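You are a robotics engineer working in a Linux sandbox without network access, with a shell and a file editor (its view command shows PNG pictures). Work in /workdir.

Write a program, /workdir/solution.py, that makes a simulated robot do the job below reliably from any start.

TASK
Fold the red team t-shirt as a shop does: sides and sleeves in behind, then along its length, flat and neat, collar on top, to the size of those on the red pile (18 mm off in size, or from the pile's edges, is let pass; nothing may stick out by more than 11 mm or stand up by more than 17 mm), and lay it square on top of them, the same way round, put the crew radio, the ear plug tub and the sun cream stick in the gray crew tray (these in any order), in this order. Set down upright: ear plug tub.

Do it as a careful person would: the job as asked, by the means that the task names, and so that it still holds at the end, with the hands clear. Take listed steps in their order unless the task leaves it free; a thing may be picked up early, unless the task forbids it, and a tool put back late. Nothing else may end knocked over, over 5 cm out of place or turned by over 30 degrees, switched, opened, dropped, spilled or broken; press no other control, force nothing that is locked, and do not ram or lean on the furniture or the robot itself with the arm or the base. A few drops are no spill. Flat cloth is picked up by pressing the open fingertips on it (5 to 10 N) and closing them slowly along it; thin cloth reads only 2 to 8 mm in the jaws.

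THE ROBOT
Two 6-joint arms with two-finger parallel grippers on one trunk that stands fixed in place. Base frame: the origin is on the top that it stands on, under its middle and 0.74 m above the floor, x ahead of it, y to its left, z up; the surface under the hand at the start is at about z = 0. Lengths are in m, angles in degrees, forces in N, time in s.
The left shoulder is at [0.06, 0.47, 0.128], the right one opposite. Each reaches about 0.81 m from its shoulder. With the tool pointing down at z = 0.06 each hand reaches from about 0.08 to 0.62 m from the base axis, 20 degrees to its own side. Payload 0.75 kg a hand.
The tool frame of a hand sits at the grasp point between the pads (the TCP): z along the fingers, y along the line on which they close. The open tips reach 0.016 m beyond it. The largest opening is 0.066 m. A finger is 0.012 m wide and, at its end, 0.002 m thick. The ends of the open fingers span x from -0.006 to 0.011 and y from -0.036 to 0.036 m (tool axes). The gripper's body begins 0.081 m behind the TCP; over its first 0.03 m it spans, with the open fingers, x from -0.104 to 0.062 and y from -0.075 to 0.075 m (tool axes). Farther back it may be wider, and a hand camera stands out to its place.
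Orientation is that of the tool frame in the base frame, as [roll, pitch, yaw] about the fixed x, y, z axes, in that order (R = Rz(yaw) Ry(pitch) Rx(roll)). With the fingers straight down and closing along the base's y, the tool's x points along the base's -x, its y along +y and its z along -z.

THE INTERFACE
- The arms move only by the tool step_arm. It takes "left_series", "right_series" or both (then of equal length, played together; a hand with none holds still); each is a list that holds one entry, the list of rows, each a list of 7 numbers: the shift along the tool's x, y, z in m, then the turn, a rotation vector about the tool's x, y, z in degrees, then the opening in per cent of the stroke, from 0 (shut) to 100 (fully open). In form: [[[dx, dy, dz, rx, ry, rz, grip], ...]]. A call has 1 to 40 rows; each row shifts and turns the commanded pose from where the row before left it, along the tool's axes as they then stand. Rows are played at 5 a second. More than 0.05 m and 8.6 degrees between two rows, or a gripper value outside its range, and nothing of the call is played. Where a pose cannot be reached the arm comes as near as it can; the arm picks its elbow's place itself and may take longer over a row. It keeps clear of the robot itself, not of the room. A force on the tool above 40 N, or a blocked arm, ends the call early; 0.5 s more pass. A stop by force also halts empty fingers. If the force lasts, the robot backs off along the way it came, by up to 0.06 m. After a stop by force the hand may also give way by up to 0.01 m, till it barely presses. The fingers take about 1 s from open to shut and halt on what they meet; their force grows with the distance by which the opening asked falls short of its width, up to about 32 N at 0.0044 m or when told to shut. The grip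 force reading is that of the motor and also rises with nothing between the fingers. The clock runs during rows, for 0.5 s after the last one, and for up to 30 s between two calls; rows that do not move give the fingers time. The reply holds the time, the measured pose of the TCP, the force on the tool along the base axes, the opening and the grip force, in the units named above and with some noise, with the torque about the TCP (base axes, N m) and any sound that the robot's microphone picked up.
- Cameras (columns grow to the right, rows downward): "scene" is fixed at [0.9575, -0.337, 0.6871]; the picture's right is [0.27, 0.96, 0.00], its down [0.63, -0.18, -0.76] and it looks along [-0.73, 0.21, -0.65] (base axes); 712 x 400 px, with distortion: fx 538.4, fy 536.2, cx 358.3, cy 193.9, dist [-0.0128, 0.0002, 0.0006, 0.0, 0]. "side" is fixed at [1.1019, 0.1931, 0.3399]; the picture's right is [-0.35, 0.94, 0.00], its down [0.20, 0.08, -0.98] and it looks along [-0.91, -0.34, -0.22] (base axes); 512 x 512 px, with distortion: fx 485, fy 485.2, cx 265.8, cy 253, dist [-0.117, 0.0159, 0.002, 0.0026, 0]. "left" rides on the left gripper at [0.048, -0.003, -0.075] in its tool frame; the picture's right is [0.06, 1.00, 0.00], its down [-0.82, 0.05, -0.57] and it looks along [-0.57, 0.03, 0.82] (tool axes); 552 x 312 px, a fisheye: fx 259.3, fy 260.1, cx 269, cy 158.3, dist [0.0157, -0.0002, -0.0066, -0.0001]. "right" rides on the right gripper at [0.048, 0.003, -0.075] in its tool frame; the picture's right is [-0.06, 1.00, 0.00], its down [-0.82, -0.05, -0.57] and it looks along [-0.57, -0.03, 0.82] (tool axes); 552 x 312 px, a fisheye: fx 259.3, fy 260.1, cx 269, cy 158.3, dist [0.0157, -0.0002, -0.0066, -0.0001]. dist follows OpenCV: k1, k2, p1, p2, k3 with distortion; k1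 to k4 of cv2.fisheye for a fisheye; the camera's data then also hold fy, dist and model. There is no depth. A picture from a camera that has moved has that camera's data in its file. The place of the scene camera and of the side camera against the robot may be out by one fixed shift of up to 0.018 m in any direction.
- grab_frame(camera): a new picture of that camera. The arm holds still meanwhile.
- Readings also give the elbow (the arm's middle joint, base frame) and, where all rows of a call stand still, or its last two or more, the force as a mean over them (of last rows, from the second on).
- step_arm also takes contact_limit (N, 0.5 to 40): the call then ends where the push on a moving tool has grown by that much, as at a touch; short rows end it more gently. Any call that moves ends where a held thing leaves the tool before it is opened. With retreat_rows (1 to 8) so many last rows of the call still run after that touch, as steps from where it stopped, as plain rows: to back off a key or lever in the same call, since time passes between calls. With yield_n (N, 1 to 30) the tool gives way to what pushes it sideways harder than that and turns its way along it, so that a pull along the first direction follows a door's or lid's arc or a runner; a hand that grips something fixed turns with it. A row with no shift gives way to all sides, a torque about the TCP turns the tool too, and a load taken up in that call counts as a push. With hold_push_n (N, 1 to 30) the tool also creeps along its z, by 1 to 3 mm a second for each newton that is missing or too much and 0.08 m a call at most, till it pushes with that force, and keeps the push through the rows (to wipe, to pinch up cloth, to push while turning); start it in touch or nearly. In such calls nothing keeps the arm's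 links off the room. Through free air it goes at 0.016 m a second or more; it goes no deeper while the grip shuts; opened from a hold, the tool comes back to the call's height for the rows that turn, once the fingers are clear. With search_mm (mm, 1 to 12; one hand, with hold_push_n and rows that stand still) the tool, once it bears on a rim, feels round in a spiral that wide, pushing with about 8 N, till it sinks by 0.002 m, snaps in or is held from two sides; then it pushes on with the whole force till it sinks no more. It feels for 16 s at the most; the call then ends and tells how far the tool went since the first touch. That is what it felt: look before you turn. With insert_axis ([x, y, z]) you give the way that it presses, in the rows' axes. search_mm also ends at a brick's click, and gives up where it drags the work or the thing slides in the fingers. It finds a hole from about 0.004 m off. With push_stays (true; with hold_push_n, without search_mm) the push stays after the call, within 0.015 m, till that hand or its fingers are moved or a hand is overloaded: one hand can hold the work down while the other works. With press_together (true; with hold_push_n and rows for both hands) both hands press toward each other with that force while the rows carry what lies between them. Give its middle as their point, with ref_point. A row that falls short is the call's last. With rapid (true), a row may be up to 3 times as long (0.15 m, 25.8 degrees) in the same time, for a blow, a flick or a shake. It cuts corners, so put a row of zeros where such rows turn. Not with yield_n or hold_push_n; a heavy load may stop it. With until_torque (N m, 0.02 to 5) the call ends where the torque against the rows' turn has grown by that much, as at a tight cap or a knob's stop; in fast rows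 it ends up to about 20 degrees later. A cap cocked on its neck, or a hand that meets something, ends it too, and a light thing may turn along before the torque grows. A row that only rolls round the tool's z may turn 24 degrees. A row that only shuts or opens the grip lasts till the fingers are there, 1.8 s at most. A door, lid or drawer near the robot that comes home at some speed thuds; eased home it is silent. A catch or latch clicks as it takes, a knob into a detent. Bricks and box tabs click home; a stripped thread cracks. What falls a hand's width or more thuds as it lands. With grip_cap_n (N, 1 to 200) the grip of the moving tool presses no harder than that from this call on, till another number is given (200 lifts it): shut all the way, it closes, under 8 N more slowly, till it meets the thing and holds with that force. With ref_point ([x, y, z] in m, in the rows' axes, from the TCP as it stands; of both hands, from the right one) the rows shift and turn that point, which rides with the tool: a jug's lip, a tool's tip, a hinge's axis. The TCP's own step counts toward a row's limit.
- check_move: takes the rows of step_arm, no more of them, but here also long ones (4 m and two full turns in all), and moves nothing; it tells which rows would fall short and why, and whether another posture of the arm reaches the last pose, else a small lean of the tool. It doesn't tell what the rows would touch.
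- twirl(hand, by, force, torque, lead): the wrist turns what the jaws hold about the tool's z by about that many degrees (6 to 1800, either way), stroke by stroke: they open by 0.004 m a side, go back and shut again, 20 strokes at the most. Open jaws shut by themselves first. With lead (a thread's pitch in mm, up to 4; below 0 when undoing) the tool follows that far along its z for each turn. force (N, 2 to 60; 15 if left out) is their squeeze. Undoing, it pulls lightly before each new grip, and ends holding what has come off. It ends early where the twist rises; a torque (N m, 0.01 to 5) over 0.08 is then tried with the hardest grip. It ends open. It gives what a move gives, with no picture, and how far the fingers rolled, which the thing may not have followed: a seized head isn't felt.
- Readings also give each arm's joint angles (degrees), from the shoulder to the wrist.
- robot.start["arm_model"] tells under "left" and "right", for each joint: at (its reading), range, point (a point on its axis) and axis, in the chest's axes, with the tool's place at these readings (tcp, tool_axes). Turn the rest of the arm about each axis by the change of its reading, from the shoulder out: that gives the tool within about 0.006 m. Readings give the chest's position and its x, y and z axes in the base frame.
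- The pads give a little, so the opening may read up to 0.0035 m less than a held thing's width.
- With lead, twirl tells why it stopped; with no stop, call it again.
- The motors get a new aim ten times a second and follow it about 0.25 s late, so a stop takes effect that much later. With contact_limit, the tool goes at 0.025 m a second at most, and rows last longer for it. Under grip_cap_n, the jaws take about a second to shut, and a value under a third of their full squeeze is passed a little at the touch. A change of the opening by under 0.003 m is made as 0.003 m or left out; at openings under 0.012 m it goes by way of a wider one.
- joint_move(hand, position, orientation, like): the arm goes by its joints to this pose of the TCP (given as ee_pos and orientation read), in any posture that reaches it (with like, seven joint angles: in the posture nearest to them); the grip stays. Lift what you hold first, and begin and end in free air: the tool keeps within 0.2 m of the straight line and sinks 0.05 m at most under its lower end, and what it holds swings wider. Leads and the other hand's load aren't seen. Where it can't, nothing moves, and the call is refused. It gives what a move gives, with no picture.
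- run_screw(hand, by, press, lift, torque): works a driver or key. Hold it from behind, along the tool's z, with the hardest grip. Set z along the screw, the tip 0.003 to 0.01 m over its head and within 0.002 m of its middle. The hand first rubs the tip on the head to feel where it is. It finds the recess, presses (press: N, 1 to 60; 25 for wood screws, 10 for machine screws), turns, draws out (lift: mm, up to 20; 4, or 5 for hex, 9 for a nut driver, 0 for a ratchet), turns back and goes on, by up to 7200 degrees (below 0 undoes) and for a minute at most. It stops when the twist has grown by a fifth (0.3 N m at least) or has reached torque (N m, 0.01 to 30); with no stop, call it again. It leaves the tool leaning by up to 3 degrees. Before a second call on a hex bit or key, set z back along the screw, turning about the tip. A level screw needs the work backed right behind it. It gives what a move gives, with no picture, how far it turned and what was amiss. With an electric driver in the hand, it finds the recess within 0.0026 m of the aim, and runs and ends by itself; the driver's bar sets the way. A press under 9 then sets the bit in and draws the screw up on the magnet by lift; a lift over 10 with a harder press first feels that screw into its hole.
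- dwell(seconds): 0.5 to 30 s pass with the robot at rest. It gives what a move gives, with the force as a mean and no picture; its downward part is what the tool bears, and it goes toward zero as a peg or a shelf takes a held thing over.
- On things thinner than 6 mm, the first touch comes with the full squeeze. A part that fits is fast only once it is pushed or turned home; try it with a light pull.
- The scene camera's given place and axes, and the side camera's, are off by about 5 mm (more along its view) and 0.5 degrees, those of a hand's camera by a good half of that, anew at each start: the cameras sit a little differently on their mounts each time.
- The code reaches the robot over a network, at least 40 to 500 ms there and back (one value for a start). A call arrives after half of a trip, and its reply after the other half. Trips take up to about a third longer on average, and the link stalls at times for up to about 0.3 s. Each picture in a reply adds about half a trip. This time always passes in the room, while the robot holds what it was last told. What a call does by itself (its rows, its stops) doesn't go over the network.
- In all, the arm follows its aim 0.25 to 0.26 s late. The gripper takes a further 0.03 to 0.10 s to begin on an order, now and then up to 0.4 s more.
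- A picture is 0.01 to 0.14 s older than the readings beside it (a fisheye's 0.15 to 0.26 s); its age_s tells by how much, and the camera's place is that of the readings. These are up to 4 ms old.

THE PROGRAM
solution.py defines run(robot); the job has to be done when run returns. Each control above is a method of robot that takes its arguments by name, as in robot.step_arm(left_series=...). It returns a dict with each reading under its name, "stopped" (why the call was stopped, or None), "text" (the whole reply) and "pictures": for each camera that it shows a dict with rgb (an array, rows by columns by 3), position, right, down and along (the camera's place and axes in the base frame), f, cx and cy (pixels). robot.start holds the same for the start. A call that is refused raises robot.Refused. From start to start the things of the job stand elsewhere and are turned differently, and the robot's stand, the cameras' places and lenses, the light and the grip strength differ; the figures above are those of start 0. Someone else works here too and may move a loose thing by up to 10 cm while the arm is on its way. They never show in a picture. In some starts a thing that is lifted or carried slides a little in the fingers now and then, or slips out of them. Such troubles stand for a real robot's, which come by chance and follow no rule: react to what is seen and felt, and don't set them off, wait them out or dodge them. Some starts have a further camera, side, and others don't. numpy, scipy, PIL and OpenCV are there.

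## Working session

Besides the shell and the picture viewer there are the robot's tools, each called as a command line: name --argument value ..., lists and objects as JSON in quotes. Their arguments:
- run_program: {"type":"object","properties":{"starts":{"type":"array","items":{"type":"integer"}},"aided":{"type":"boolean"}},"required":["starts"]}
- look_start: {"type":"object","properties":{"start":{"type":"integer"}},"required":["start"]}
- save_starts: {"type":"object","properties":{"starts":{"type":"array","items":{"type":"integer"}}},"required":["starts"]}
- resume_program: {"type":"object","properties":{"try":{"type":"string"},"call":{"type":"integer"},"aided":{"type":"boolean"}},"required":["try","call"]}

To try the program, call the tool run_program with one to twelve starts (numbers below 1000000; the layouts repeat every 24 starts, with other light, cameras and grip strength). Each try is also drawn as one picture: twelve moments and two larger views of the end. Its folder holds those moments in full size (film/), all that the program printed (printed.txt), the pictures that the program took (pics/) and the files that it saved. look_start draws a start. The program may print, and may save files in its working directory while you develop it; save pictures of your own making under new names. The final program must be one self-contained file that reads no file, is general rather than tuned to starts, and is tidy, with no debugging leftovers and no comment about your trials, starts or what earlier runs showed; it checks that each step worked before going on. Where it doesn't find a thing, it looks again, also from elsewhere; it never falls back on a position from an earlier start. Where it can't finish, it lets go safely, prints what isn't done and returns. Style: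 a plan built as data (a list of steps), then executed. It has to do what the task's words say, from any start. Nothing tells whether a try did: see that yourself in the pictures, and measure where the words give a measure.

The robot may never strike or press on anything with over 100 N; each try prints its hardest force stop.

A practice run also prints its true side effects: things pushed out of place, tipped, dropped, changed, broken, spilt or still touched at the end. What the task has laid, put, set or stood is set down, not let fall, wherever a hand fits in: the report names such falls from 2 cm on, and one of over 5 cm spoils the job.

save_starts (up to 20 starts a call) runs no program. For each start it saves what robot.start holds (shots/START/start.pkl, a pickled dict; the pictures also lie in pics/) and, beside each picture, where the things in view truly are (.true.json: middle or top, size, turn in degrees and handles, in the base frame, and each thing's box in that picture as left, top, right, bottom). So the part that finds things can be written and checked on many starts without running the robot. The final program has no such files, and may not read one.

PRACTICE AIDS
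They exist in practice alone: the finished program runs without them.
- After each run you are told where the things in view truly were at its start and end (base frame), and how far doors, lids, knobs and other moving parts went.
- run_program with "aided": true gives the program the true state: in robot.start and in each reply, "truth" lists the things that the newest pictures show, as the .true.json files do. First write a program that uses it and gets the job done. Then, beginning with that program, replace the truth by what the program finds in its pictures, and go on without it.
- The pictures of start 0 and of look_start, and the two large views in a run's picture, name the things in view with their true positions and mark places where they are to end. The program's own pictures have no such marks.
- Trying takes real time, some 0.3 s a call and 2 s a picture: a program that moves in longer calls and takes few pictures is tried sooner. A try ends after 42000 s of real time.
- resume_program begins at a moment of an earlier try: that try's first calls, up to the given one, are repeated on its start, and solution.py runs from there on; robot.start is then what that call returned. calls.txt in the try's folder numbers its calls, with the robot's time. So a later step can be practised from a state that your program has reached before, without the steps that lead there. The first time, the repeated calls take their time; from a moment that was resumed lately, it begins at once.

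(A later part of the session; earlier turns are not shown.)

View /workdir/view/a.png

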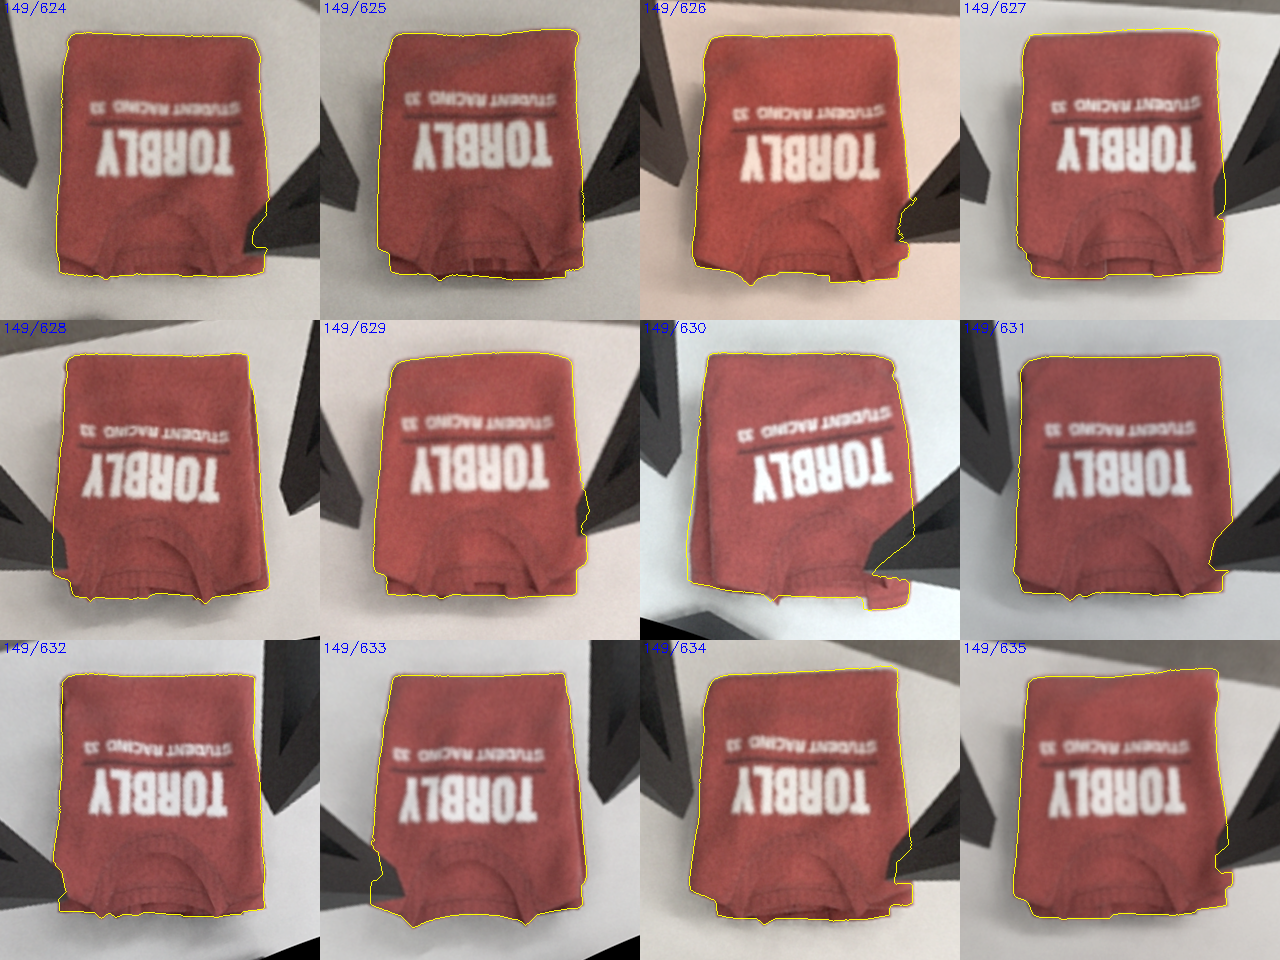

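```bash
cd /workdir && cat src/00_head.py src/10_geometry.py src/20_arm.py src/50_fold.py
```

```text
"""Fold the team t-shirt, lay it on the pile and put the crew's things in the tray."""
import re
from collections import namedtuple
from dataclasses import astuple, dataclass, field, replace
from itertools import takewhile

import cv2
import numpy as np
from scipy import ndimage, optimize
from scipy.spatial.transform import Rotation

HANDS = ("left", "right")
UP = np.array([0.0, 0.0, 1.0])


class Failed(Exception):
    """A step did not work."""


class Blocked(Failed):
    """The robot ended a move early."""


class Moved(Failed):
    """A thing has been moved since it was last seen, so the step has to begin again."""


# ---------------------------------------------------------------- geometry

def turn(vector):
    """Rotation matrix of a rotation vector in degrees."""
    return cv2.Rodrigues(np.radians(np.asarray(vector, float)))[0]


def turn_of(matrix):
    """Rotation vector in degrees of a rotation matrix."""
    return Rotation.from_matrix(matrix).as_rotvec(degrees=True)


def heading(yaw):
    """Level unit vector that points yaw degrees to the left of straight ahead."""
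    return np.array([np.cos(np.radians(yaw)), np.sin(np.radians(yaw)), 0.0])


def unit(vector):
    return vector / (np.linalg.norm(vector, axis=-1, keepdims=True) + 1e-12)


def tool_axes(yaw=0.0, lean=0.0, roll=0.0):
    """Fingers down and the camera facing yaw; the tips lean ahead of it and roll to its left."""
    return turn(UP * yaw) @ turn([roll, 0, 0]) @ turn([0, -lean, 0]) @ np.diag([-1.0, 1.0, -1.0])


@dataclass
class Frame:
    """A place and a direction on the table: u runs along yaw, v to its left."""
    x: float
    y: float
    yaw: float

    def at(self, u, v, z=0.0):
        return np.array([self.x, self.y, z]) + u * heading(self.yaw) + v * heading(self.yaw + 90)

    def shifted(self, u, v=0.0):
        return Frame(*self.at(u, v)[:2], self.yaw)

    def to_table(self, points):
        return np.asarray(points) @ turn(UP * self.yaw)[:2, :2].T + [self.x, self.y]

    def to_own(self, points):
        return (np.asarray(points)[..., :2] - [self.x, self.y]) @ turn(UP * self.yaw)[:2, :2]


def off_by(frame, goal, along, aside, turned):
    """The squares of how far a frame is from a goal, each in units of what may pass."""
    return ((np.r_[goal.to_own(frame.at(0, 0)), frame.yaw - goal.yaw] / [along, aside, turned]) ** 2).sum()


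def side_distances(points, polygon):
    """The distance from each point to each side of a polygon."""
    sides = np.roll(polygon, -1, 0) - polygon
    offsets = points[:, None] - polygon[None]
    along = np.clip((offsets * sides).sum(-1) / ((sides ** 2).sum(-1) + 1e-12), 0, 1)
    return np.linalg.norm(offsets - along[..., None] * sides, axis=-1)


def points_along(polygon, count=100):
    """Evenly spaced points round a polygon."""
    closed = np.vstack([polygon, polygon[:1]])
    way = np.r_[0, np.cumsum(np.linalg.norm(np.diff(closed, axis=0), axis=1))]
    return np.stack([np.interp(np.arange(count) * way[-1] / count, way, column) for column in closed.T], 1)


def robust_fit(residuals_for, start, spread, scales):
    """Gauss-Newton fit with a Cauchy loss, held to start by a prior of the given spread.

    residuals_for(x) pairs up the data at x and returns the residual function for these pairs.
    """
    x, spread = np.array(start, float), np.asarray(spread, float)
    for scale in scales:
        residuals = residuals_for(x)
        r = residuals(x)
        jacobian = np.stack([(residuals(x + step) - r) * 1e3 for step in np.diag(spread * 1e-3)], 1)
        weighted = jacobian.T / (1 + (r / scale) ** 2) / max(scale, 1.0) ** 2
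        x -= spread * np.linalg.solve(weighted @ jacobian + np.eye(len(x)), weighted @ r + (x - start) / spread)
    return x, residuals_for(x)(x)


# ---------------------------------------------------------------- arms

UPPER_ARM, ELBOW_OFFSET, FOREARM, HAND = 0.306, 11.31, 0.300, 0.200
TIP = 0.016                     # fingertips beyond the TCP
STROKE = 0.066
WRIST_REACH = 0.594             # from the shoulder, short of a stretched arm
WRIST_BEND = 124.5              # short of that joint's end
BASE_CLEARANCE = 0.18           # of the gripper's body from the shoulder's axis
ROW_TIME, ROW_SHIFT, ROW_TURN, ROWS_PER_CALL = 0.2, 0.049, 8.4, 40
TRAVEL = 0.22                   # speed through free air

# Where a hand is to be: the point between the fingertips, the tool's axes, the opening.
Pose = namedtuple("Pose", "tip axes opening", defaults=(None, None, None))
Stop = namedtuple("Stop", "reason rows_left")


class Arm:
    """One arm: its kinematics, the errors of its readings, and the sag and friction of its joints."""

    # Joint offsets (degrees), shift of the base, shift and turn of the camera on its mount.
    ERROR_SPREAD = np.array([0.7, 0.4, 0.5, 2, 2, 4, 0.005, 0.002, 0.002, 0.002, 0.002, 0.002, 0.3, 0.3, 0.3])

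    def __init__(self, name):
        self.name = name
        self.side = 1 if name == "left" else -1
        self.shoulder = np.array([0.06, 0.47 * self.side, 0.128])
        self.rest_pose = Pose(np.array([0.24, 0.36 * self.side, 0.24]), tool_axes(), STROKE)
        self.errors = np.zeros(len(self.ERROR_SPREAD))
        self.aim = None             # the TCP pose that the robot was last told
        self.aim_guessed = True
        self.pose = None            # the true pose that this aim is meant to give
        self.trend = np.zeros(6)    # the way in which each joint last moved, -1 to 1

    def forward(self, q):
        """TCP and tool axes for joint angles in degrees."""
        waist = turn(UP * q[0])
        forearm = waist @ turn([0, q[1] + q[2], 0])
        axes = forearm @ turn(UP * q[3]) @ turn([0, q[4], 0]) @ turn(UP * q[5])
        upper = waist @ turn([0, q[1] + ELBOW_OFFSET, 0])
        return self.shoulder + UPPER_ARM * upper[:, 2] + FOREARM * forearm[:, 2] + HAND * axes[:, 2], axes

    def inverse(self, tcp, axes):
        wrist = tcp - HAND * axes[:, 2] - self.shoulder
        bend = np.arccos(np.clip((wrist @ wrist - UPPER_ARM ** 2 - FOREARM ** 2) / (2 * UPPER_ARM * FOREARM), -1, 1))
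        upper = (np.arctan2(np.hypot(*wrist[:2]), wrist[2])
                 - np.arctan2(FOREARM * np.sin(bend), UPPER_ARM + FOREARM * np.cos(bend)))
        waist, upper, bend = np.degrees([np.arctan2(wrist[1], wrist[0]), upper, bend])
        m = (turn(UP * waist) @ turn([0, upper + bend, 0])).T @ axes
        wrist_angles = np.arctan2(m[1, 2], m[0, 2]), np.arccos(np.clip(m[2, 2], -1, 1)), np.arctan2(m[2, 1], -m[2, 0])
        return np.array([waist, upper - ELBOW_OFFSET, bend + ELBOW_OFFSET, *np.degrees(wrist_angles)])

    def read(self, reply):
        """TCP and tool axes as the motors tell them."""
        return (np.array(reply[self.name + "_ee_pos"]),
                Rotation.from_euler("xyz", reply[self.name + "_orientation"], degrees=True).as_matrix())

    def true_tcp(self, q, errors=None):
        errors = self.errors if errors is None else errors
        tcp, axes = self.forward(q + errors[:6])
        return tcp + errors[6:9], axes

    def true_pose(self, reply):
        tcp, axes = self.true_tcp(self.inverse(*self.read(reply)))
        return Pose(tcp + TIP * axes[:, 2], axes, reply[self.name + "_width"])

    def joints_for(self, pose):
        return self.inverse(pose.tip - TIP * pose.axes[:, 2] - self.errors[6:9], pose.axes) - self.errors[:6]

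    def stretch(self, tip, axes):
        return np.linalg.norm(tip - (TIP + HAND) * axes[:, 2] - self.errors[6:9] - self.shoulder)

    def joints_allow(self, pose):
        return self.stretch(pose.tip, pose.axes) <= WRIST_REACH and self.joints_for(pose)[4] <= WRIST_BEND

    def reaches(self, pose):
        """Whether the joints allow a pose near the table, with the gripper clear of the arm's base."""
        body = pose.tip - 0.1 * pose.axes[:, 2] - self.shoulder
        return self.joints_allow(pose) and np.hypot(*body[:2]) > BASE_CLEARANCE

    def within_reach(self, pose):
        """The pose, tilted about the fingertips just as far as it takes to reach it."""
        outward = unit(pose.tip - self.shoulder)
        for _ in range(360):
            if self.joints_allow(pose):
                return pose
            pose = pose._replace(axes=turn(0.25 * unit(np.cross(pose.axes[:, 2], outward))) @ pose.axes)
        raise Failed(f"the {self.name} hand cannot reach {np.round(pose.tip, 2)}")

    def lean_to_reach(self, tip, yaw):
        """The least lean with which the fingertips get to tip, or else come nearest."""
        return min(range(46), key=lambda lean: max(self.stretch(tip, tool_axes(yaw, lean)), WRIST_REACH - 0.008))

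    def aim_for(self, q):
        """The TCP pose to command so that the joints come to rest at q despite sag and friction."""
        upper, forearm = np.sin(np.radians([q[1] + ELBOW_OFFSET, q[1] + q[2]]))
        direction = self.forward(q)[1][:, 2]
        ahead, aside = direction @ heading(q[0]), direction @ heading(q[0] + 90)
        sag = np.array([0, 0.16 + 0.8 * upper + 0.63 * forearm + 0.18 * ahead, 0.28 * forearm + 0.2 * ahead,
                        -0.45 * aside * forearm, 0, 0])
        friction = np.array([0.07, 0.12 + 0.5 * abs(sag[1]), 0.28 + 0.3 * abs(sag[2]), 0.13, 0.18, 0.14])
        return self.forward(q - sag + friction * self.trend)

    def row_to(self, pose, rapid):
        """The step_arm row that leads to pose; the arm's state is carried on to it."""
        q = self.joints_for(pose)
        self.trend = np.clip(self.trend + (q - self.joints_for(self.pose)) / 0.1, -1, 1)
        tcp, axes = self.aim_for(q)
        shift, rotation = self.aim[1].T @ (tcp - self.aim[0]), turn_of(self.aim[1].T @ axes)
        for part, limit in ((shift, ROW_SHIFT), (rotation, ROW_TURN)):
            part *= min(1.0, limit * (3 if rapid else 1) / (np.linalg.norm(part) + 1e-12))
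        self.aim, self.pose = (self.aim[0] + self.aim[1] @ shift, self.aim[1] @ turn(rotation)), pose
        return [float(value) for value in (*shift, *rotation, np.clip(100 * pose.opening / STROKE, 0, 100))]


def between(a, b, share):
    return Pose(a.tip + share * (b.tip - a.tip), a.axes @ turn(share * turn_of(a.axes.T @ b.axes)), b.opening)


class Rig:
    """The robot, moved by true fingertip poses in the base frame."""

    def __init__(self, robot):
        self.robot = robot
        self.reply = robot.start
        self.arms = {name: Arm(name) for name in HANDS}
        self.scene_errors = np.zeros(6)
        for arm in self.arms.values():
            self.resume_from_reading(arm)

    def resume_from_reading(self, arm):
        opening = arm.pose.opening if arm.pose else self.width(arm.name)
        arm.trend, arm.pose = np.zeros(6), arm.true_pose(self.reply)._replace(opening=opening)
        arm.aim, arm.aim_guessed = arm.aim_for(arm.inverse(*arm.read(self.reply))), True

    def where(self, hand):
        return self.arms[hand].true_pose(self.reply)

    def width(self, hand):
        return self.reply[hand + "_width"]

    def jump(self, hand, pose):
        """Go through free air by the joints, which also makes the commanded pose known exactly."""
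        arm = self.arms[hand]
        joints = arm.joints_for(pose)
        tcp, axes = arm.forward(joints)
        angles = Rotation.from_matrix(axes).as_euler("xyz", degrees=True)
        try:
            self.reply = self.robot.joint_move(hand=hand, position=tcp.tolist(), orientation=angles.tolist(),
                                               like=np.insert(joints, 2, 0).tolist())
        except self.robot.Refused:
            return self.move({hand: [pose._replace(opening=None)]}, speed=TRAVEL)
        arm.aim, arm.aim_guessed, arm.trend = (tcp, axes), False, np.zeros(6)
        arm.pose = pose._replace(opening=arm.pose.opening)
        if self.reply["stopped"]:
            self.resume_from_reading(arm)
            raise Failed(f"the {hand} arm was stopped: {self.reply['stopped']}")

    def route(self, ways, speed=0.15, turn_speed=35.0, rest=0, start=None):
        """One pose a row for each hand, straight from way point to way point, the hands in step.

        What a way point leaves out stays as it was.
        """
        rows = {hand: [start[hand][-1] if start else self.arms[hand].pose] for hand in ways}
        for points in zip(*ways.values()):
            legs = {hand: (rows[hand][-1], Pose(*(old if new is None else new
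                                                  for old, new in zip(rows[hand][-1], point))))
                    for hand, point in zip(ways, points)}
            seconds = max(max(np.linalg.norm(b.tip - a.tip) / speed,
                              np.linalg.norm(turn_of(a.axes.T @ b.axes)) / turn_speed) for a, b in legs.values())
            count = max(1, int(np.ceil(seconds / ROW_TIME - 0.01)))
            for hand, (a, b) in legs.items():
                rows[hand] += [between(a, b, (i + 1) / count) for i in range(count)]
        return {hand: (start[hand] if start else []) + poses[1:] + poses[-1:] * rest for hand, poses in rows.items()}

    def play(self, rows, **options):
        """Play one pose a row. Returns the Stop if the robot ends early."""
        rows = {hand: [self.arms[hand].within_reach(pose) for pose in poses] for hand, poses in rows.items()}
        for first in range(0, len(next(iter(rows.values()))), ROWS_PER_CALL):
            series = {hand + "_series": [[self.arms[hand].row_to(pose, options.get("rapid"))
                                          for pose in poses[first:first + ROWS_PER_CALL]]] for hand, poses in rows.items()}
            self.reply = self.robot.step_arm(**series, **options)
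            reason = self.reply["stopped"] or ("out of reach" if "out of reach" in self.reply["text"] else None)
            if reason:
                for hand in rows:
                    self.resume_from_reading(self.arms[hand])
                row = re.search(r"row (\d+)", reason)
                played = first + max(1, int(row[1]) - 1 if row else 0)
                return Stop(reason, {hand: poses[played:] for hand, poses in rows.items()})
        return None

    def run(self, rows, **options):
        stop = self.play(rows, **options)
        if stop:
            raise Blocked(f"the move ended early: {stop.reason}")

    def move(self, ways, **pace):
        self.run(self.route(ways, **pace))

    def park(self, hands=HANDS):
        self.move({hand: [self.arms[hand].rest_pose] for hand in hands}, speed=TRAVEL)
        for hand in hands:
            if self.arms[hand].aim_guessed:
                self.jump(hand, self.arms[hand].rest_pose)

    def look(self, camera):
        picture = self.robot.grab_frame(camera=camera)["pictures"][camera]
        return View(self, camera, picture)


# ---------------------------------------------------------------- folding

FOLDED_LENGTH = 0.251
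# For each side, from the shirt's axis, at the shoulder and at the hem. The outer flap's fold opens a little when lifted.
FOLD_LINE = {-1: np.array([0.094, 0.0945]), 1: np.array([0.092, 0.088])}
FOLDED_EDGE = np.array([0.096, 0.0955, 0.0975])     # where a folded side ends: at the shoulder, half way, at the hem
GRIP_ASIDE = 0.073              # of each hand from the axis, when both hold the fold across the middle
COLLAR_X = 0.07                 # as near as the hands can work beside the trunk
AXIS_Y = {-1: -0.016, 1: -0.005}                    # after each side fold, so that both hands reach the next grips
LAYING_DRAG = np.array([0.025, 0.045])              # keeps the body taut, off the flap, while that is laid
CREEP = 0.016                   # how far a fold ends beyond the fingertips that laid it
UNROLLING = 0.33                # the share of a drag by which the other side's fold rolls open
CLOTH_IN_JAWS = 0.002
FULL_SQUEEZE, EASY_SQUEEZE = 200, 10


def in_turn(points):
    """Way points that name both hands' poses, as one way for each hand."""
    return {hand: [point[hand] for point in points] for hand in points[0]}


def closing(pose):
    """Rows that shut the fingers slowly. The hand stirs a little, so that no row waits for the fingers."""
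    rows = [pose._replace(opening=opening) for opening in np.arange(pose.opening - 0.007, 0.0125, -0.007)]
    return rows + [rows[-1]._replace(opening=0, tip=rows[-1].tip + 0.0002 * (-1) ** i * UP) for i in range(4)]


def work_cloth(rig, rows, **options):
    """Play rows, and tell whether these hands then have cloth.

    One layer that escapes the jaws stops the robot; it goes on as long as they hold more.
    """
    while True:
        stop = rig.play(rows, **options)
        held = all(rig.width(hand) >= CLOTH_IN_JAWS for hand in rows)
        if stop and "left the tool" not in stop.reason:
            raise Blocked(f"the move ended early: {stop.reason}")
        if not stop or not held:
            return held
        rows = stop.rows_left


def carry(rig, way, rapid=False, **pace):
    """Move pinched cloth with an easy grip. Under a hard one it can work into a pad and cling to it."""
    if not work_cloth(rig, rig.route(in_turn(way), **pace), grip_cap_n=EASY_SQUEEZE, rapid=rapid):
        raise Failed("the shirt has slipped out of the fingers")


def check_unmoved(job, views):
    """Look for the shirt anew if these views have it elsewhere than it was."""
    before = job.shirt
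    frame, _ = match_outline(views + [job.rig.look("scene")], RED, before.own_outline(), [before.frame.yaw],
                             [placed(PILE_OUTLINE, job.pile)])
    if np.abs(before.frame.to_own(frame.at(0, 0))).max() > 0.018:
        if np.abs(find_shirt(job, replace(before, frame=frame)).outline() - before.outline()).max() > 0.018:
            raise Moved("the shirt keeps being moved")
        job.shirt = before


def pinch(job, grips, opening):
    """Press the open fingertips on the cloth and close them slowly along it, harder if that brings up nothing."""
    rig = job.rig
    check_unmoved(job, look_from(rig, {hand: Pose(grip.tip + 0.10 * UP, grip.axes, STROKE) for hand, grip in grips.items()}))
    depth = 0.006
    for _ in range(4):
        rig.move({hand: [Pose(grip.tip + 0.022 * UP, grip.axes, opening)] for hand, grip in grips.items()}, speed=0.2, rest=1)
        rows = rig.route({hand: [Pose(grip.tip - depth * UP, grip.axes)] for hand, grip in grips.items()}, speed=0.05, rest=1)
        rows = {hand: poses + closing(poses[-1]) for hand, poses in rows.items()}
        rows = rig.route({hand: [Pose(grip.tip + 0.008 * UP)] for hand, grip in grips.items()}, speed=0.05, rest=1, start=rows)
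        try:
            if work_cloth(rig, rows, grip_cap_n=FULL_SQUEEZE):
                return
        except Blocked:
            continue
        depth = min(depth + 0.0045, 0.015)
        grips = {hand: grip for hand, grip in grips.items() if rig.width(hand) < CLOTH_IN_JAWS}
    raise Failed("the cloth does not come up between the fingers")


def leave_fold(rig, outward):
    """Let go of a fold that has been laid down, away from the cloth."""
    rig.move({hand: [Pose(arm.pose.tip + away * outward + rise * UP, None, opening)
                     for away, rise, opening in ((0.004, 0, 0.019), (0.012, 0, 0.026), (0.022, 0.006, None),
                                                 (0.03, 0.03, None), (0.025, 0.12, None))]
              for hand, arm in rig.arms.items()}, speed=0.12)
    rig.park()


def draw_near(job):
    """Slide the open shirt toward the robot under the fingertips, to leave room for the pile beyond it."""
    rig = job.rig
    for _ in range(3):
        frame = job.shirt.frame
        goal = Frame(min(frame.x, COLLAR_X), np.clip(frame.y, 0, 0.1), np.clip(frame.yaw, -2, 2))
        if np.all(np.abs(np.subtract(astuple(frame), astuple(goal))) < [0.015, 0.012, 3]):
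            return
        way = [{hand: Pose(place.at(0.12, 0.12 * arm.side, z), tool_axes(place.yaw), STROKE) for hand, arm in rig.arms.items()}
               for place, z in ((frame, 0.1), (frame, 0.02), (frame, -0.003), (goal, -0.003), (goal, 0.02), (goal, 0.1))]
        rig.move(in_turn(way[:2]), speed=TRAVEL)
        rig.move(in_turn(way[2:5]), speed=0.06)
        rig.move(in_turn(way[5:]), speed=TRAVEL)
        find_shirt(job, Shirt(goal))
    raise Failed("the shirt does not slide")


def fold_side(job, side):
    """Lift the fold line at shoulder and hem till side and sleeve hang, then lay the line outward over them."""
    if not job.shirt.edges:
        draw_near(job)
    rig, shirt, frame = job.rig, job.shirt, job.shirt.frame
    shoulder_u, hem_u = 0.055, SHIRT_LENGTH - 0.039
    drag = max(side * (AXIS_Y[side] - frame.y) - CREEP, *LAYING_DRAG)
    line = FOLD_LINE[side]
    if shirt.edges:
        line = line + np.clip((FOLDED_EDGE - shirt.edges[-side])[::2], -0.008, 0.008) - UNROLLING * (drag - 0.04)
    flap = [SLEEVE_HALF_WIDTH, BODY_HALF_WIDTH] - line
    height, travel = flap + [0.012, 0.035], flap + [0.022, 0.06]
    hands = HANDS[::-side]      # at the shoulder, at the hem
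    spots = [frame.at(u, side * v, CLOTH_Z) for u, v in zip((shoulder_u, hem_u), line)]
    leans = [rig.arms[hand].lean_to_reach(spot, frame.yaw) for hand, spot in zip(hands, spots)]

    def taut(inward, z, slack, roll):
        """Both hands, with the fold line stretched between them."""
        v = side * (line - inward)
        run = np.sqrt((hem_u - shoulder_u + 0.003 - 0.6 * slack) ** 2 - (v[1] - v[0]) ** 2 - (z[1] - z[0]) ** 2)
        tilt, yaw = np.degrees(np.arctan2([z[0] - z[1], v[1] - v[0]], run)) + [0, frame.yaw]
        return {hands[0]: Pose(frame.at(hem_u + slack - run, v[0], z[0]), tool_axes(yaw, leans[0] - tilt)),
                hands[1]: Pose(frame.at(hem_u + slack, v[1], z[1]), tool_axes(yaw, leans[1] - tilt / 2, -side * roll))}

    pinch(job, {hand: Pose(spot, tool_axes(frame.yaw, lean)) for hand, spot, lean in zip(hands, spots, leans)}, 0.04)
    up = [taut((travel - LAYING_DRAG) * share ** 1.6, 0.011 + (height - 0.011) * share, 0.005 * share, 30 * share)
          for share in (0.2, 0.45, 0.72, 1)]
    down = [taut(travel * (1 - out) - LAYING_DRAG, height + (0.013 - height) * sunk, 0.005 * (1 - out), 30 * min(1, 2.4 - 2 * out))
            for out, sunk in ((0.12, 0.14), (0.4, 0.62), (0.6, 0.76), (0.8, 0.88), (1, 1))]
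    carry(rig, up, speed=0.17, rest=1)
    carry(rig, down + [taut(-drag, np.full(2, 0.013), 0, 12)], speed=0.15)
    leave_fold(rig, heading(frame.yaw + side * 90))
    find_shirt(job, replace(shirt, frame=frame.shifted(0, side * (drag + CREEP)), edges={**shirt.edges, side: FOLDED_EDGE}))


# The stroke that gathers the lower half under the upper one: the fold's way along the shirt, and its height.
GATHERING_STROKE = [(-0.025, 0.04), (-0.07, 0.09), (-0.135, 0.118), (-0.235, 0.125), (-0.14, 0.118), (-0.065, 0.08),
                    (-0.028, 0.035), (-0.017, 0.02)]


def across(rig, frame, along, z, spread=0.0):
    """Both hands on a line across the shirt, each near its side and closing along the shirt."""
    return {hand: Pose(frame.at(along, arm.side * (GRIP_ASIDE + spread), z), tool_axes(frame.yaw - 90 * arm.side, 33))
            for hand, arm in rig.arms.items()}


def fold_length(job):
    """Lift the shirt across its middle, draw the lower half in behind the upper one and lay the fold down again."""
    rig, shirt, frame = job.rig, job.shirt, job.shirt.frame
    pinch(job, across(rig, frame, FOLDED_LENGTH, CLOTH_Z), 0.05)
    carry(rig, [across(rig, frame, FOLDED_LENGTH + along, z, 0.002) for along, z in GATHERING_STROKE], speed=0.17)
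    leave_fold(rig, heading(frame.yaw))
    edges = {side: shirt.edge(side, np.linspace(SHOULDER_U, FOLDED_LENGTH, 3)) + 0.002 for side in shirt.edges}
    find_shirt(job, Shirt(frame.shifted(0.01), FOLDED_LENGTH - 0.01, edges))
```

```bash
cd /workdir && cat src/60_pile.py src/80_plan.py src/90_run.py
```

```text
# ---------------------------------------------------------------- the pile
# The pile stands where only the left hand reaches. It is pushed to where both do, and back afterwards.

PILE_OUTLINE = prism([(-0.111, 0.092), (-0.088, 0.102), (0.02, 0.102), (0.110, 0.091), (0.116, 0.018), (0.106, -0.098),
                      (-0.04, -0.107), (-0.090, -0.106), (-0.100, -0.091), (-0.119, -0.091)], 0.008, 0.031)
PILE_HEIGHT = 0.041
PILE_OFFSET = 0.005             # of its outline's origin beyond the middle of its top
PILE_GAP = 0.031                # left between the shirt's fold and the pile
# A face to push on: the way in which that moves the pile, how far from its middle the fingertips then are,
# how far they may be to one side, how far before it they come down, and how far they clear the table.
# Higher up they climb the pile's sloping sides.
Face = namedtuple("Face", "way depth leeway gap clearance")
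LEFT_FACE, RIGHT_FACE = Face(-93, 0.104, 0.05, 0.02, 0.002), Face(95, 0.101, 0.075, 0.02, 0.002)
NEAR_FACE, FAR_FACE = Face(0, 0.122, 0.05, 0.02, 0.0035), Face(178, 0.127, 0.05, 0.03, 0.002)
# A push: its length, the way's bend (1/m) at its start and end, and by how many degrees the way slants to the face.
Push = namedtuple("Push", "length first last slant")
PUSH_STATIONS = 10
LONGEST_PUSH = 0.12             # between two looks
HANDOVER = Frame(0.45, 0.35, 0)     # the end of the lane along which the left hand's reach begins before the right one's ends
TURNING_ARM = 0.011             # a push this far beside the middle bends the pile's way by 1/m
STRAY_TURN = np.radians(8)      # a push that has to be made beside its best place ends when it has turned the pile this much
TIP_CORNERS = np.array([-0.002, 0.0085])        # along the tool's x
PILE_LOOKS = [(0.26, 0.45, 0.28, 0), (0.28, 0.28, 0.28, -10), (0.32, 0.58, 0.26, 10)]


def look_over(rig, frame, hand="left"):
    """A picture with all of the pile in it."""
    way = frame.at(0, 0) - rig.arms[hand].shoulder
    yaw, far = np.degrees(np.arctan2(way[1], way[0])), np.clip(np.hypot(*way[:2]) - 0.36, 0, 0.25)
    tip = frame.at(0, 0, 0.28 - 0.12 * far) - (0.08 + 0.36 * far) * heading(yaw)
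    return look_from(rig, {hand: Pose(tip, tool_axes(yaw, 92 * far - 15), STROKE)})


def on_pile(shirt, pile):
    """The shirt as it would lie square on the pile."""
    return replace(shirt, frame=pile.shifted(-PILE_OFFSET - shirt.length / 2), level=PILE_HEIGHT)


def fit_pile(job, views, guess):
    """Fit the pile's frame, by the shirt's outline once that lies on top."""
    if not job.shirt.level:
        return fit_place(views, RED, PILE_OUTLINE, guess)
    fit = fit_shirt(views, on_pile(job.shirt, guess))
    return fit._replace(values=fit.values.frame.shifted(PILE_OFFSET + fit.values.length / 2))


def find_pile(job):
    """Look down on the pile where it is thought to be, or else search for it."""
    rig = job.rig
    taken = [] if job.shirt.level else [job.shirt.outline()]
    for look in [None] * bool(job.pile) + PILE_LOOKS:
        guess = job.pile
        if look:
            views = look_from(rig, {"left": Pose(np.array(look[:3]), tool_axes(look[3], -10), STROKE)})
            guess, score = match_outline(views, RED, PILE_OUTLINE, range(-45, 46, 5), taken)
            if score < 0.45:
                continue
        fit = fit_pile(job, look_over(rig, guess), guess)
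        if fit.seen > 0.45:
            job.pile = fit.values
            return job.pile
    raise Failed("the pile is not to be seen")


def note_pile(job):
    job.pile_home = find_pile(job)
    job.rig.park(["left"])


def pushed_along(pile, face, push):
    """The frames through which a push on one face moves the pile."""
    share = np.linspace(0, 1, PUSH_STATIONS + 1)
    yaws = pile.yaw + np.degrees(push.length * (push.first * share + (push.last - push.first) * share ** 2 / 2))
    way = np.radians((yaws[1:] + yaws[:-1]) / 2 + face.way + push.slant)
    x, y = np.cumsum(np.c_[[pile.x, pile.y], np.stack([np.cos(way), np.sin(way)]) * push.length / PUSH_STATIONS], 1)
    return [Frame(*values) for values in zip(x, y, yaws)]


def plan_push(pile, face, cost):
    """The push whose frames have the least cost, the shorter and straighter the better."""
    def effort(values):
        push = Push(*values)
        crookedness = (push.first ** 2 + push.last ** 2) / 4 + push.slant ** 2 / 25
        return cost(pushed_along(pile, face, push)) + push.length * (1 + crookedness)

    bends = (-3, -1, 1, 3)
    starts = [(length, first, last, 1) for length in np.arange(0.02, 0.55, 0.04) for first in bends for last in bends]
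    bounds = [(0, 0.55), (-4, 4), (-4, 4), (-7, 7)]
    return Push(*optimize.minimize(effort, min(starts, key=effort), bounds=bounds, method="L-BFGS-B").x)


def at_face(job, hand, face, pile, aside, gap=0.0):
    """The pose with both open fingertips at the foot of a face, or None if that is out of reach."""
    arm, yaw = job.rig.arms[hand], pile.yaw + face.way
    foot = pile.at(0, 0, face.clearance + job.push_lift) - (face.depth + gap) * heading(yaw) - aside * heading(yaw + 90)
    best_lean = 18 if face is LEFT_FACE and not job.shirt.level else 28
    for lean in sorted(range(8, 51, 2), key=lambda lean: abs(lean - best_lean)):
        axes = tool_axes(yaw - 180, -lean) if face is FAR_FACE else tool_axes(yaw, lean)
        pose = Pose(foot - min(TIP_CORNERS * axes[2, 0]) * UP, axes, STROKE)
        if arm.reaches(pose):
            return pose
    return None


def pushing_way(job, face, push):
    """The hand that gets farther with a push and its poses, from just before the face on. None if neither reaches."""
    frames = pushed_along(job.pile, face, push)
    best_aside = TURNING_ARM * (push.first + push.last) / 2 + face.depth * np.tan(np.radians(push.slant))
    asides = np.clip([best_aside, *np.linspace(-0.08, 0.08, 9)], -face.leeway, face.leeway)
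    for aside in sorted(asides, key=lambda aside: abs(aside - best_aside)):
        stray = np.linspace(0, push.length, len(frames)) * abs(aside - best_aside) / TURNING_ARM
        stations = frames[:max(3, np.sum(stray <= STRAY_TURN))]
        ways = {hand: list(takewhile(bool, [at_face(job, hand, face, frames[0], aside, face.gap)]
                                     + [at_face(job, hand, face, frame, aside) for frame in stations])) for hand in HANDS}
        hand = max(HANDS, key=lambda hand: len(ways[hand]))
        if len(ways[hand]) > 3:
            return hand, ways[hand]
    return None


def push_pile(job, face, push, longest=LONGEST_PUSH):
    """Do the first part of a push and look where the pile has got to."""
    rig, share = job.rig, min(1, longest / max(push.length, 0.001))
    push = push._replace(length=share * push.length + job.push_extra, last=push.first + share * (push.last - push.first))
    frames, found = pushed_along(job.pile, face, push), pushing_way(job, face, push)
    if not found:
        raise Failed("no hand reaches the side of the pile")
    hand, (start, *way) = found
    if hand == "right":
        rig.park(["left"])
    approach = [start._replace(tip=start.tip + rise * UP) for rise in (0.12, 0.03)]
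    stop = rig.play(rig.route({hand: approach}, speed=0.2)) or rig.play(rig.route({hand: [start] + way}, speed=0.08))
    tip = rig.where(hand).tip
    caught = stop and np.linalg.norm(tip - start.tip) < face.gap + 0.03
    job.push_lift = min(job.push_lift + 0.002, 0.006) if caught else 0
    job.pile = frames[min(range(len(way)), key=lambda i: np.linalg.norm(way[i].tip - tip))]
    back = -0.02 * heading(job.pile.yaw + face.way)
    rig.move({hand: [Pose(tip + back + 0.008 * UP), Pose(tip + back + 0.12 * UP)]}, speed=0.2)
    if hand == "right" or stop:
        rig.park([hand])
    fell_short = off_by(find_pile(job), frames[0], 0.002, 0.002, 1) < 1 and not stop
    job.push_extra = min(job.push_extra + 0.006, 0.018) if fell_short else 0


def fetch_pile(job):
    """Push the pile round the gathered shirt till it stands in line with it, just beyond its fold."""
    shirt = job.shirt
    job.pile_home = find_pile(job)
    goal = shirt.frame.shifted(shirt.length + PILE_GAP + 0.118)
    keep_clear = points_along(shirt.outline()[:, :2], 40)

    def crowding(frames):
        room = min((np.abs(pile.to_own(keep_clear)) - [0.118, 0.105]).max(1).min() for pile in frames[2::2])
        return (max(0, PILE_GAP - 0.007 - room) / 0.003) ** 2

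    def toward(goal, *passes):
        return lambda frames: off_by(frames[-1], goal, *passes) + crowding(frames)

    corner = Frame(*goal.at(0.004, 0.265)[:2], goal.yaw + 4)
    for _ in range(16):
        along, aside = goal.to_own(job.pile.at(0, 0))
        if along < 0.045 and abs(aside) < 0.008 and abs(job.pile.yaw - goal.yaw) < 4.5:
            return job.rig.park(["left"])
        if aside > 0.285:
            face, cost = LEFT_FACE, toward(corner, 0.04, 0.005, 4)
        elif aside > 0.22 and along < -0.005:
            face, cost = NEAR_FACE, toward(corner, 0.005, 0.03, 3)
        else:
            face, cost = LEFT_FACE if aside > 0 else RIGHT_FACE, toward(goal, 0.012, 0.004, 2)
        push_pile(job, face, plan_push(job.pile, face, cost))
    raise Failed("the pile does not get in line with the shirt")


# The fold's way onto the pile, one point a row: along the pile from its middle, and the height.
# A flatter climb shoves the pile's top shirt along, and a steeper one lets the side folds fall open.
LAYING_STROKE = [(-0.152, 0.035), (-0.143, 0.062), (-0.128, 0.098), (-0.108, 0.14), (-0.083, 0.19), (-0.06, 0.237),
                 (-0.01, 0.212), (0.04, 0.168), (0.072, 0.125), (0.09, 0.092), (0.099, 0.074), (0.103, 0.06)]
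GRIP_SLANT = 1.1                # of the line on which the fold is pinched, so that both halves hang in line from it


def check_on_pile(job, tolerance):
    """Look down on both sides of the shirt; its edges have to be this near to the pile's.

    From these places both ends look nearer than they are, for the pile's foot shows and the fold is round.
    """
    views = look_from(job.rig, {hand: Pose(job.pile.at(-0.15, 0.11 * arm.side, 0.2), tool_axes(job.pile.yaw), STROKE)
                                for hand, arm in job.rig.arms.items()})
    job.rig.park()
    fit = fit_shirt(views, job.shirt)
    job.shirt = fit.values
    corners = job.pile.shifted(-PILE_OFFSET - 0.01).to_own(job.shirt.outline())
    if fit.seen < 0.5 or np.abs(np.r_[corners.max(0), -corners.min(0)] - [0.122, 0.1075] * 2).max() > tolerance:
        raise Failed("the shirt does not lie square on the pile")


def top_shirt_shift(job):
    """How far the pile's top shirt has been shoved along, by its far corners as the hands above them see them."""
    shifts, seen = np.arange(0, 0.04, 0.001), []
    for hand, arm in job.rig.arms.items():
        view = job.rig.look(hand)
        line = [[job.pile.at(0.109 + shift, 0.078 * arm.side, PILE_HEIGHT - 0.008) for shift in shifts]]
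        seen.append(np.max(shifts * (view.sample(view.mask(RED), line) > 0.5)))
    return np.mean(seen)


def lay_on_pile(job):
    """Draw the fold up over the pile to its far edge. The near edge smooths out the lower half."""
    rig, shirt, pile = job.rig, job.shirt, job.pile
    room = shirt.frame.to_own(pile.at(-NEAR_FACE.depth, 0))[0]
    line = shirt.frame.shifted(min(shirt.length - 0.014, room - 0.026))
    pinch(job, across(rig, replace(line, yaw=line.yaw + GRIP_SLANT), 0, CLOTH_Z + 0.004), 0.04)
    carry(rig, [across(rig, pile, along, z, 0.002) for along, z in LAYING_STROKE], rapid=True, speed=0.7, turn_speed=100)
    # Where the top shirt has slid, follow it most of the way, for the one under it has stayed.
    shift = top_shirt_shift(job) - 0.005
    if shift > 0.002:
        job.pile, (along, z) = pile.shifted(shift), LAYING_STROKE[-1]
        carry(rig, [across(rig, pile, along + share * shift, z + rise, 0.002)
                    for share, rise in ((0.5, 0.006), (1, 0))], speed=0.08)
    leave_fold(rig, heading(pile.yaw))
    job.shirt = on_pile(replace(shirt, edges=dict.fromkeys(shirt.edges, FOLDED_EDGE), skew=0), job.pile)
    check_on_pile(job, 0.035)


def smooth_shirt(job):
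    """Stroke outward over both ends with the open fingertips, which lays down side folds that stand up."""
    rig, frame, z = job.rig, job.shirt.frame, PILE_HEIGHT + 0.024
    for u in (0.068, 0.19):
        way = [{hand: Pose(frame.at(u, arm.side * v, z + rise), tool_axes(frame.yaw - 90 * arm.side, 38), 0.06)
                for hand, arm in rig.arms.items()}
               for v, rise in ((0.06, 0.065), (0.06, 0.01), (0.06, 0), (0.135, 0), (0.17, 0.065))]
        rig.move(in_turn(way[:2]), speed=TRAVEL)
        rig.move(in_turn(way[2:4]), speed=0.08)
        rig.move(in_turn(way[4:]), speed=TRAVEL)
    rig.park()
    check_on_pile(job, 0.018)


def handover_push(job):
    """The push along the lane to where the left hand reaches the pile's right face. None if it does so now."""
    pile = job.pile
    beyond_reach = [way for way in np.arange(0, HANDOVER.y - pile.y, 0.01)
                    if not at_face(job, "left", RIGHT_FACE, pile.shifted(0, way), 0, RIGHT_FACE.gap)]
    if not beyond_reach:
        return None
    length = min(max(beyond_reach) + 0.04, LONGEST_PUSH)
    bend = np.clip(np.radians(HANDOVER.yaw - pile.yaw) / length, -4, 1.5)
    course = np.degrees(np.arctan2(0.2, HANDOVER.x - pile.x) - bend * length / 2)
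    return Push(length, bend, bend, np.clip(course - pile.yaw - RIGHT_FACE.way, 0, 12))


def return_pile(job):
    home = job.pile_home

    def cost(frames):
        return off_by(frames[-1], home, 0.008, 0.008, 4)

    for _ in range(20):
        if off_by(job.pile, home, 0.011, 0.011, 5) < 1:
            break
        face, push = RIGHT_FACE, handover_push(job)
        if not push:
            # The near face lies under the shirt's loose ends, so it is pushed only where there is need.
            faces = [RIGHT_FACE, FAR_FACE, LEFT_FACE] + [NEAR_FACE] * int(home.to_own(job.pile.at(0, 0))[0] < -0.025)
            choices = [(face, plan_push(job.pile, face, cost)) for face in faces]
            face, push = min((choice for choice in choices if pushing_way(job, *choice)), default=(RIGHT_FACE, Push(0, 0, 0, 0)),
                             key=lambda choice: cost(pushed_along(job.pile, *choice)))
            if cost(pushed_along(job.pile, face, push)) > cost([job.pile]) - 0.8:
                break
        # Close to the robot no hand gets at the near face, so the pile must not be pushed too far in.
        push_pile(job, face, push, max(0.025, 0.7 * push.length) if face is FAR_FACE else LONGEST_PUSH)
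    job.rig.park(["left"])
    if np.hypot(job.pile.x - home.x, job.pile.y - home.y) > 0.04 or abs(job.pile.yaw - home.yaw) > 25:
        raise Failed("the pile is not back in its place")


# ---------------------------------------------------------------- the plan

@dataclass
class Job:
    """The robot and what has been seen of the things."""
    rig: Rig
    shirt: Shirt = None
    pile: Frame = None
    pile_home: Frame = None
    push_lift: float = 0.0          # of the fingertips, after they have caught on the table
    push_extra: float = 0.0         # added to the next push, after one that did not move the pile
    tray: Frame = None
    places: dict = field(default_factory=dict)


Step = namedtuple("Step", "name what action arguments needs")

PLAN = [
    Step("shirt", "find the open shirt", find_open_shirt, (), None),
    Step("pile", "find the pile", note_pile, (), "shirt"),
    Step("right", "fold the right side and sleeve in behind", fold_side, (-1,), "pile"),
    Step("left", "fold the left side and sleeve in behind", fold_side, (1,), "right"),
    Step("length", "fold the shirt along its length", fold_length, (), "left"),
    Step("fetch", "bring the pile within reach of both hands", fetch_pile, (), "length"),
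    Step("lay", "lay the shirt square on the pile", lay_on_pile, (), "fetch"),
    Step("smooth", "smooth the shirt flat and square on the pile", smooth_shirt, (), "lay"),
    Step("return", "push the pile back to its place", return_pile, (), "length"),
    Step("stick", "put the sun cream stick in the tray", put_in_tray, (STICK,), "shirt"),
    Step("tub", "stand the ear plug tub in the tray", put_in_tray, (TUB,), "shirt"),
    Step("radio", "put the crew radio in the tray", put_in_tray, (RADIO,), "shirt"),
    Step("tray", "see that all three are in the tray", check_tray, (), "shirt"),
]


def let_go(rig):
    """Lower what the hands hold, open them and bring them clear."""
    for hand, arm in rig.arms.items():
        try:
            if arm.pose.opening == 0 and rig.width(hand) >= CLOTH_IN_JAWS:
                rig.play(rig.route({hand: [Pose(arm.pose.tip * [1, 1, 0] + 0.01 * UP)]}, speed=0.05), contact_limit=12)
            raise_hand(rig, hand)
            rig.jump(hand, arm.rest_pose)
        except (Failed, rig.robot.Refused) as trouble:
            print(f"The {hand} hand could not be brought clear: {trouble}")


def perform(job, step, tries=3):
    try:
        step.action(job, *step.arguments)
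    except Moved:
        if tries == 1:
            raise
        perform(job, step, tries - 1)


def run(robot):
    job, done = Job(Rig(robot)), {None}
    for step in PLAN:
        if step.needs not in done:
            print(f"Not done: {step.what}")
            continue
        try:
            perform(job, step)
            done.add(step.name)
        except (Failed, robot.Refused) as trouble:
            print(f"Not done: {step.what} ({trouble})")
            let_go(job.rig)
```

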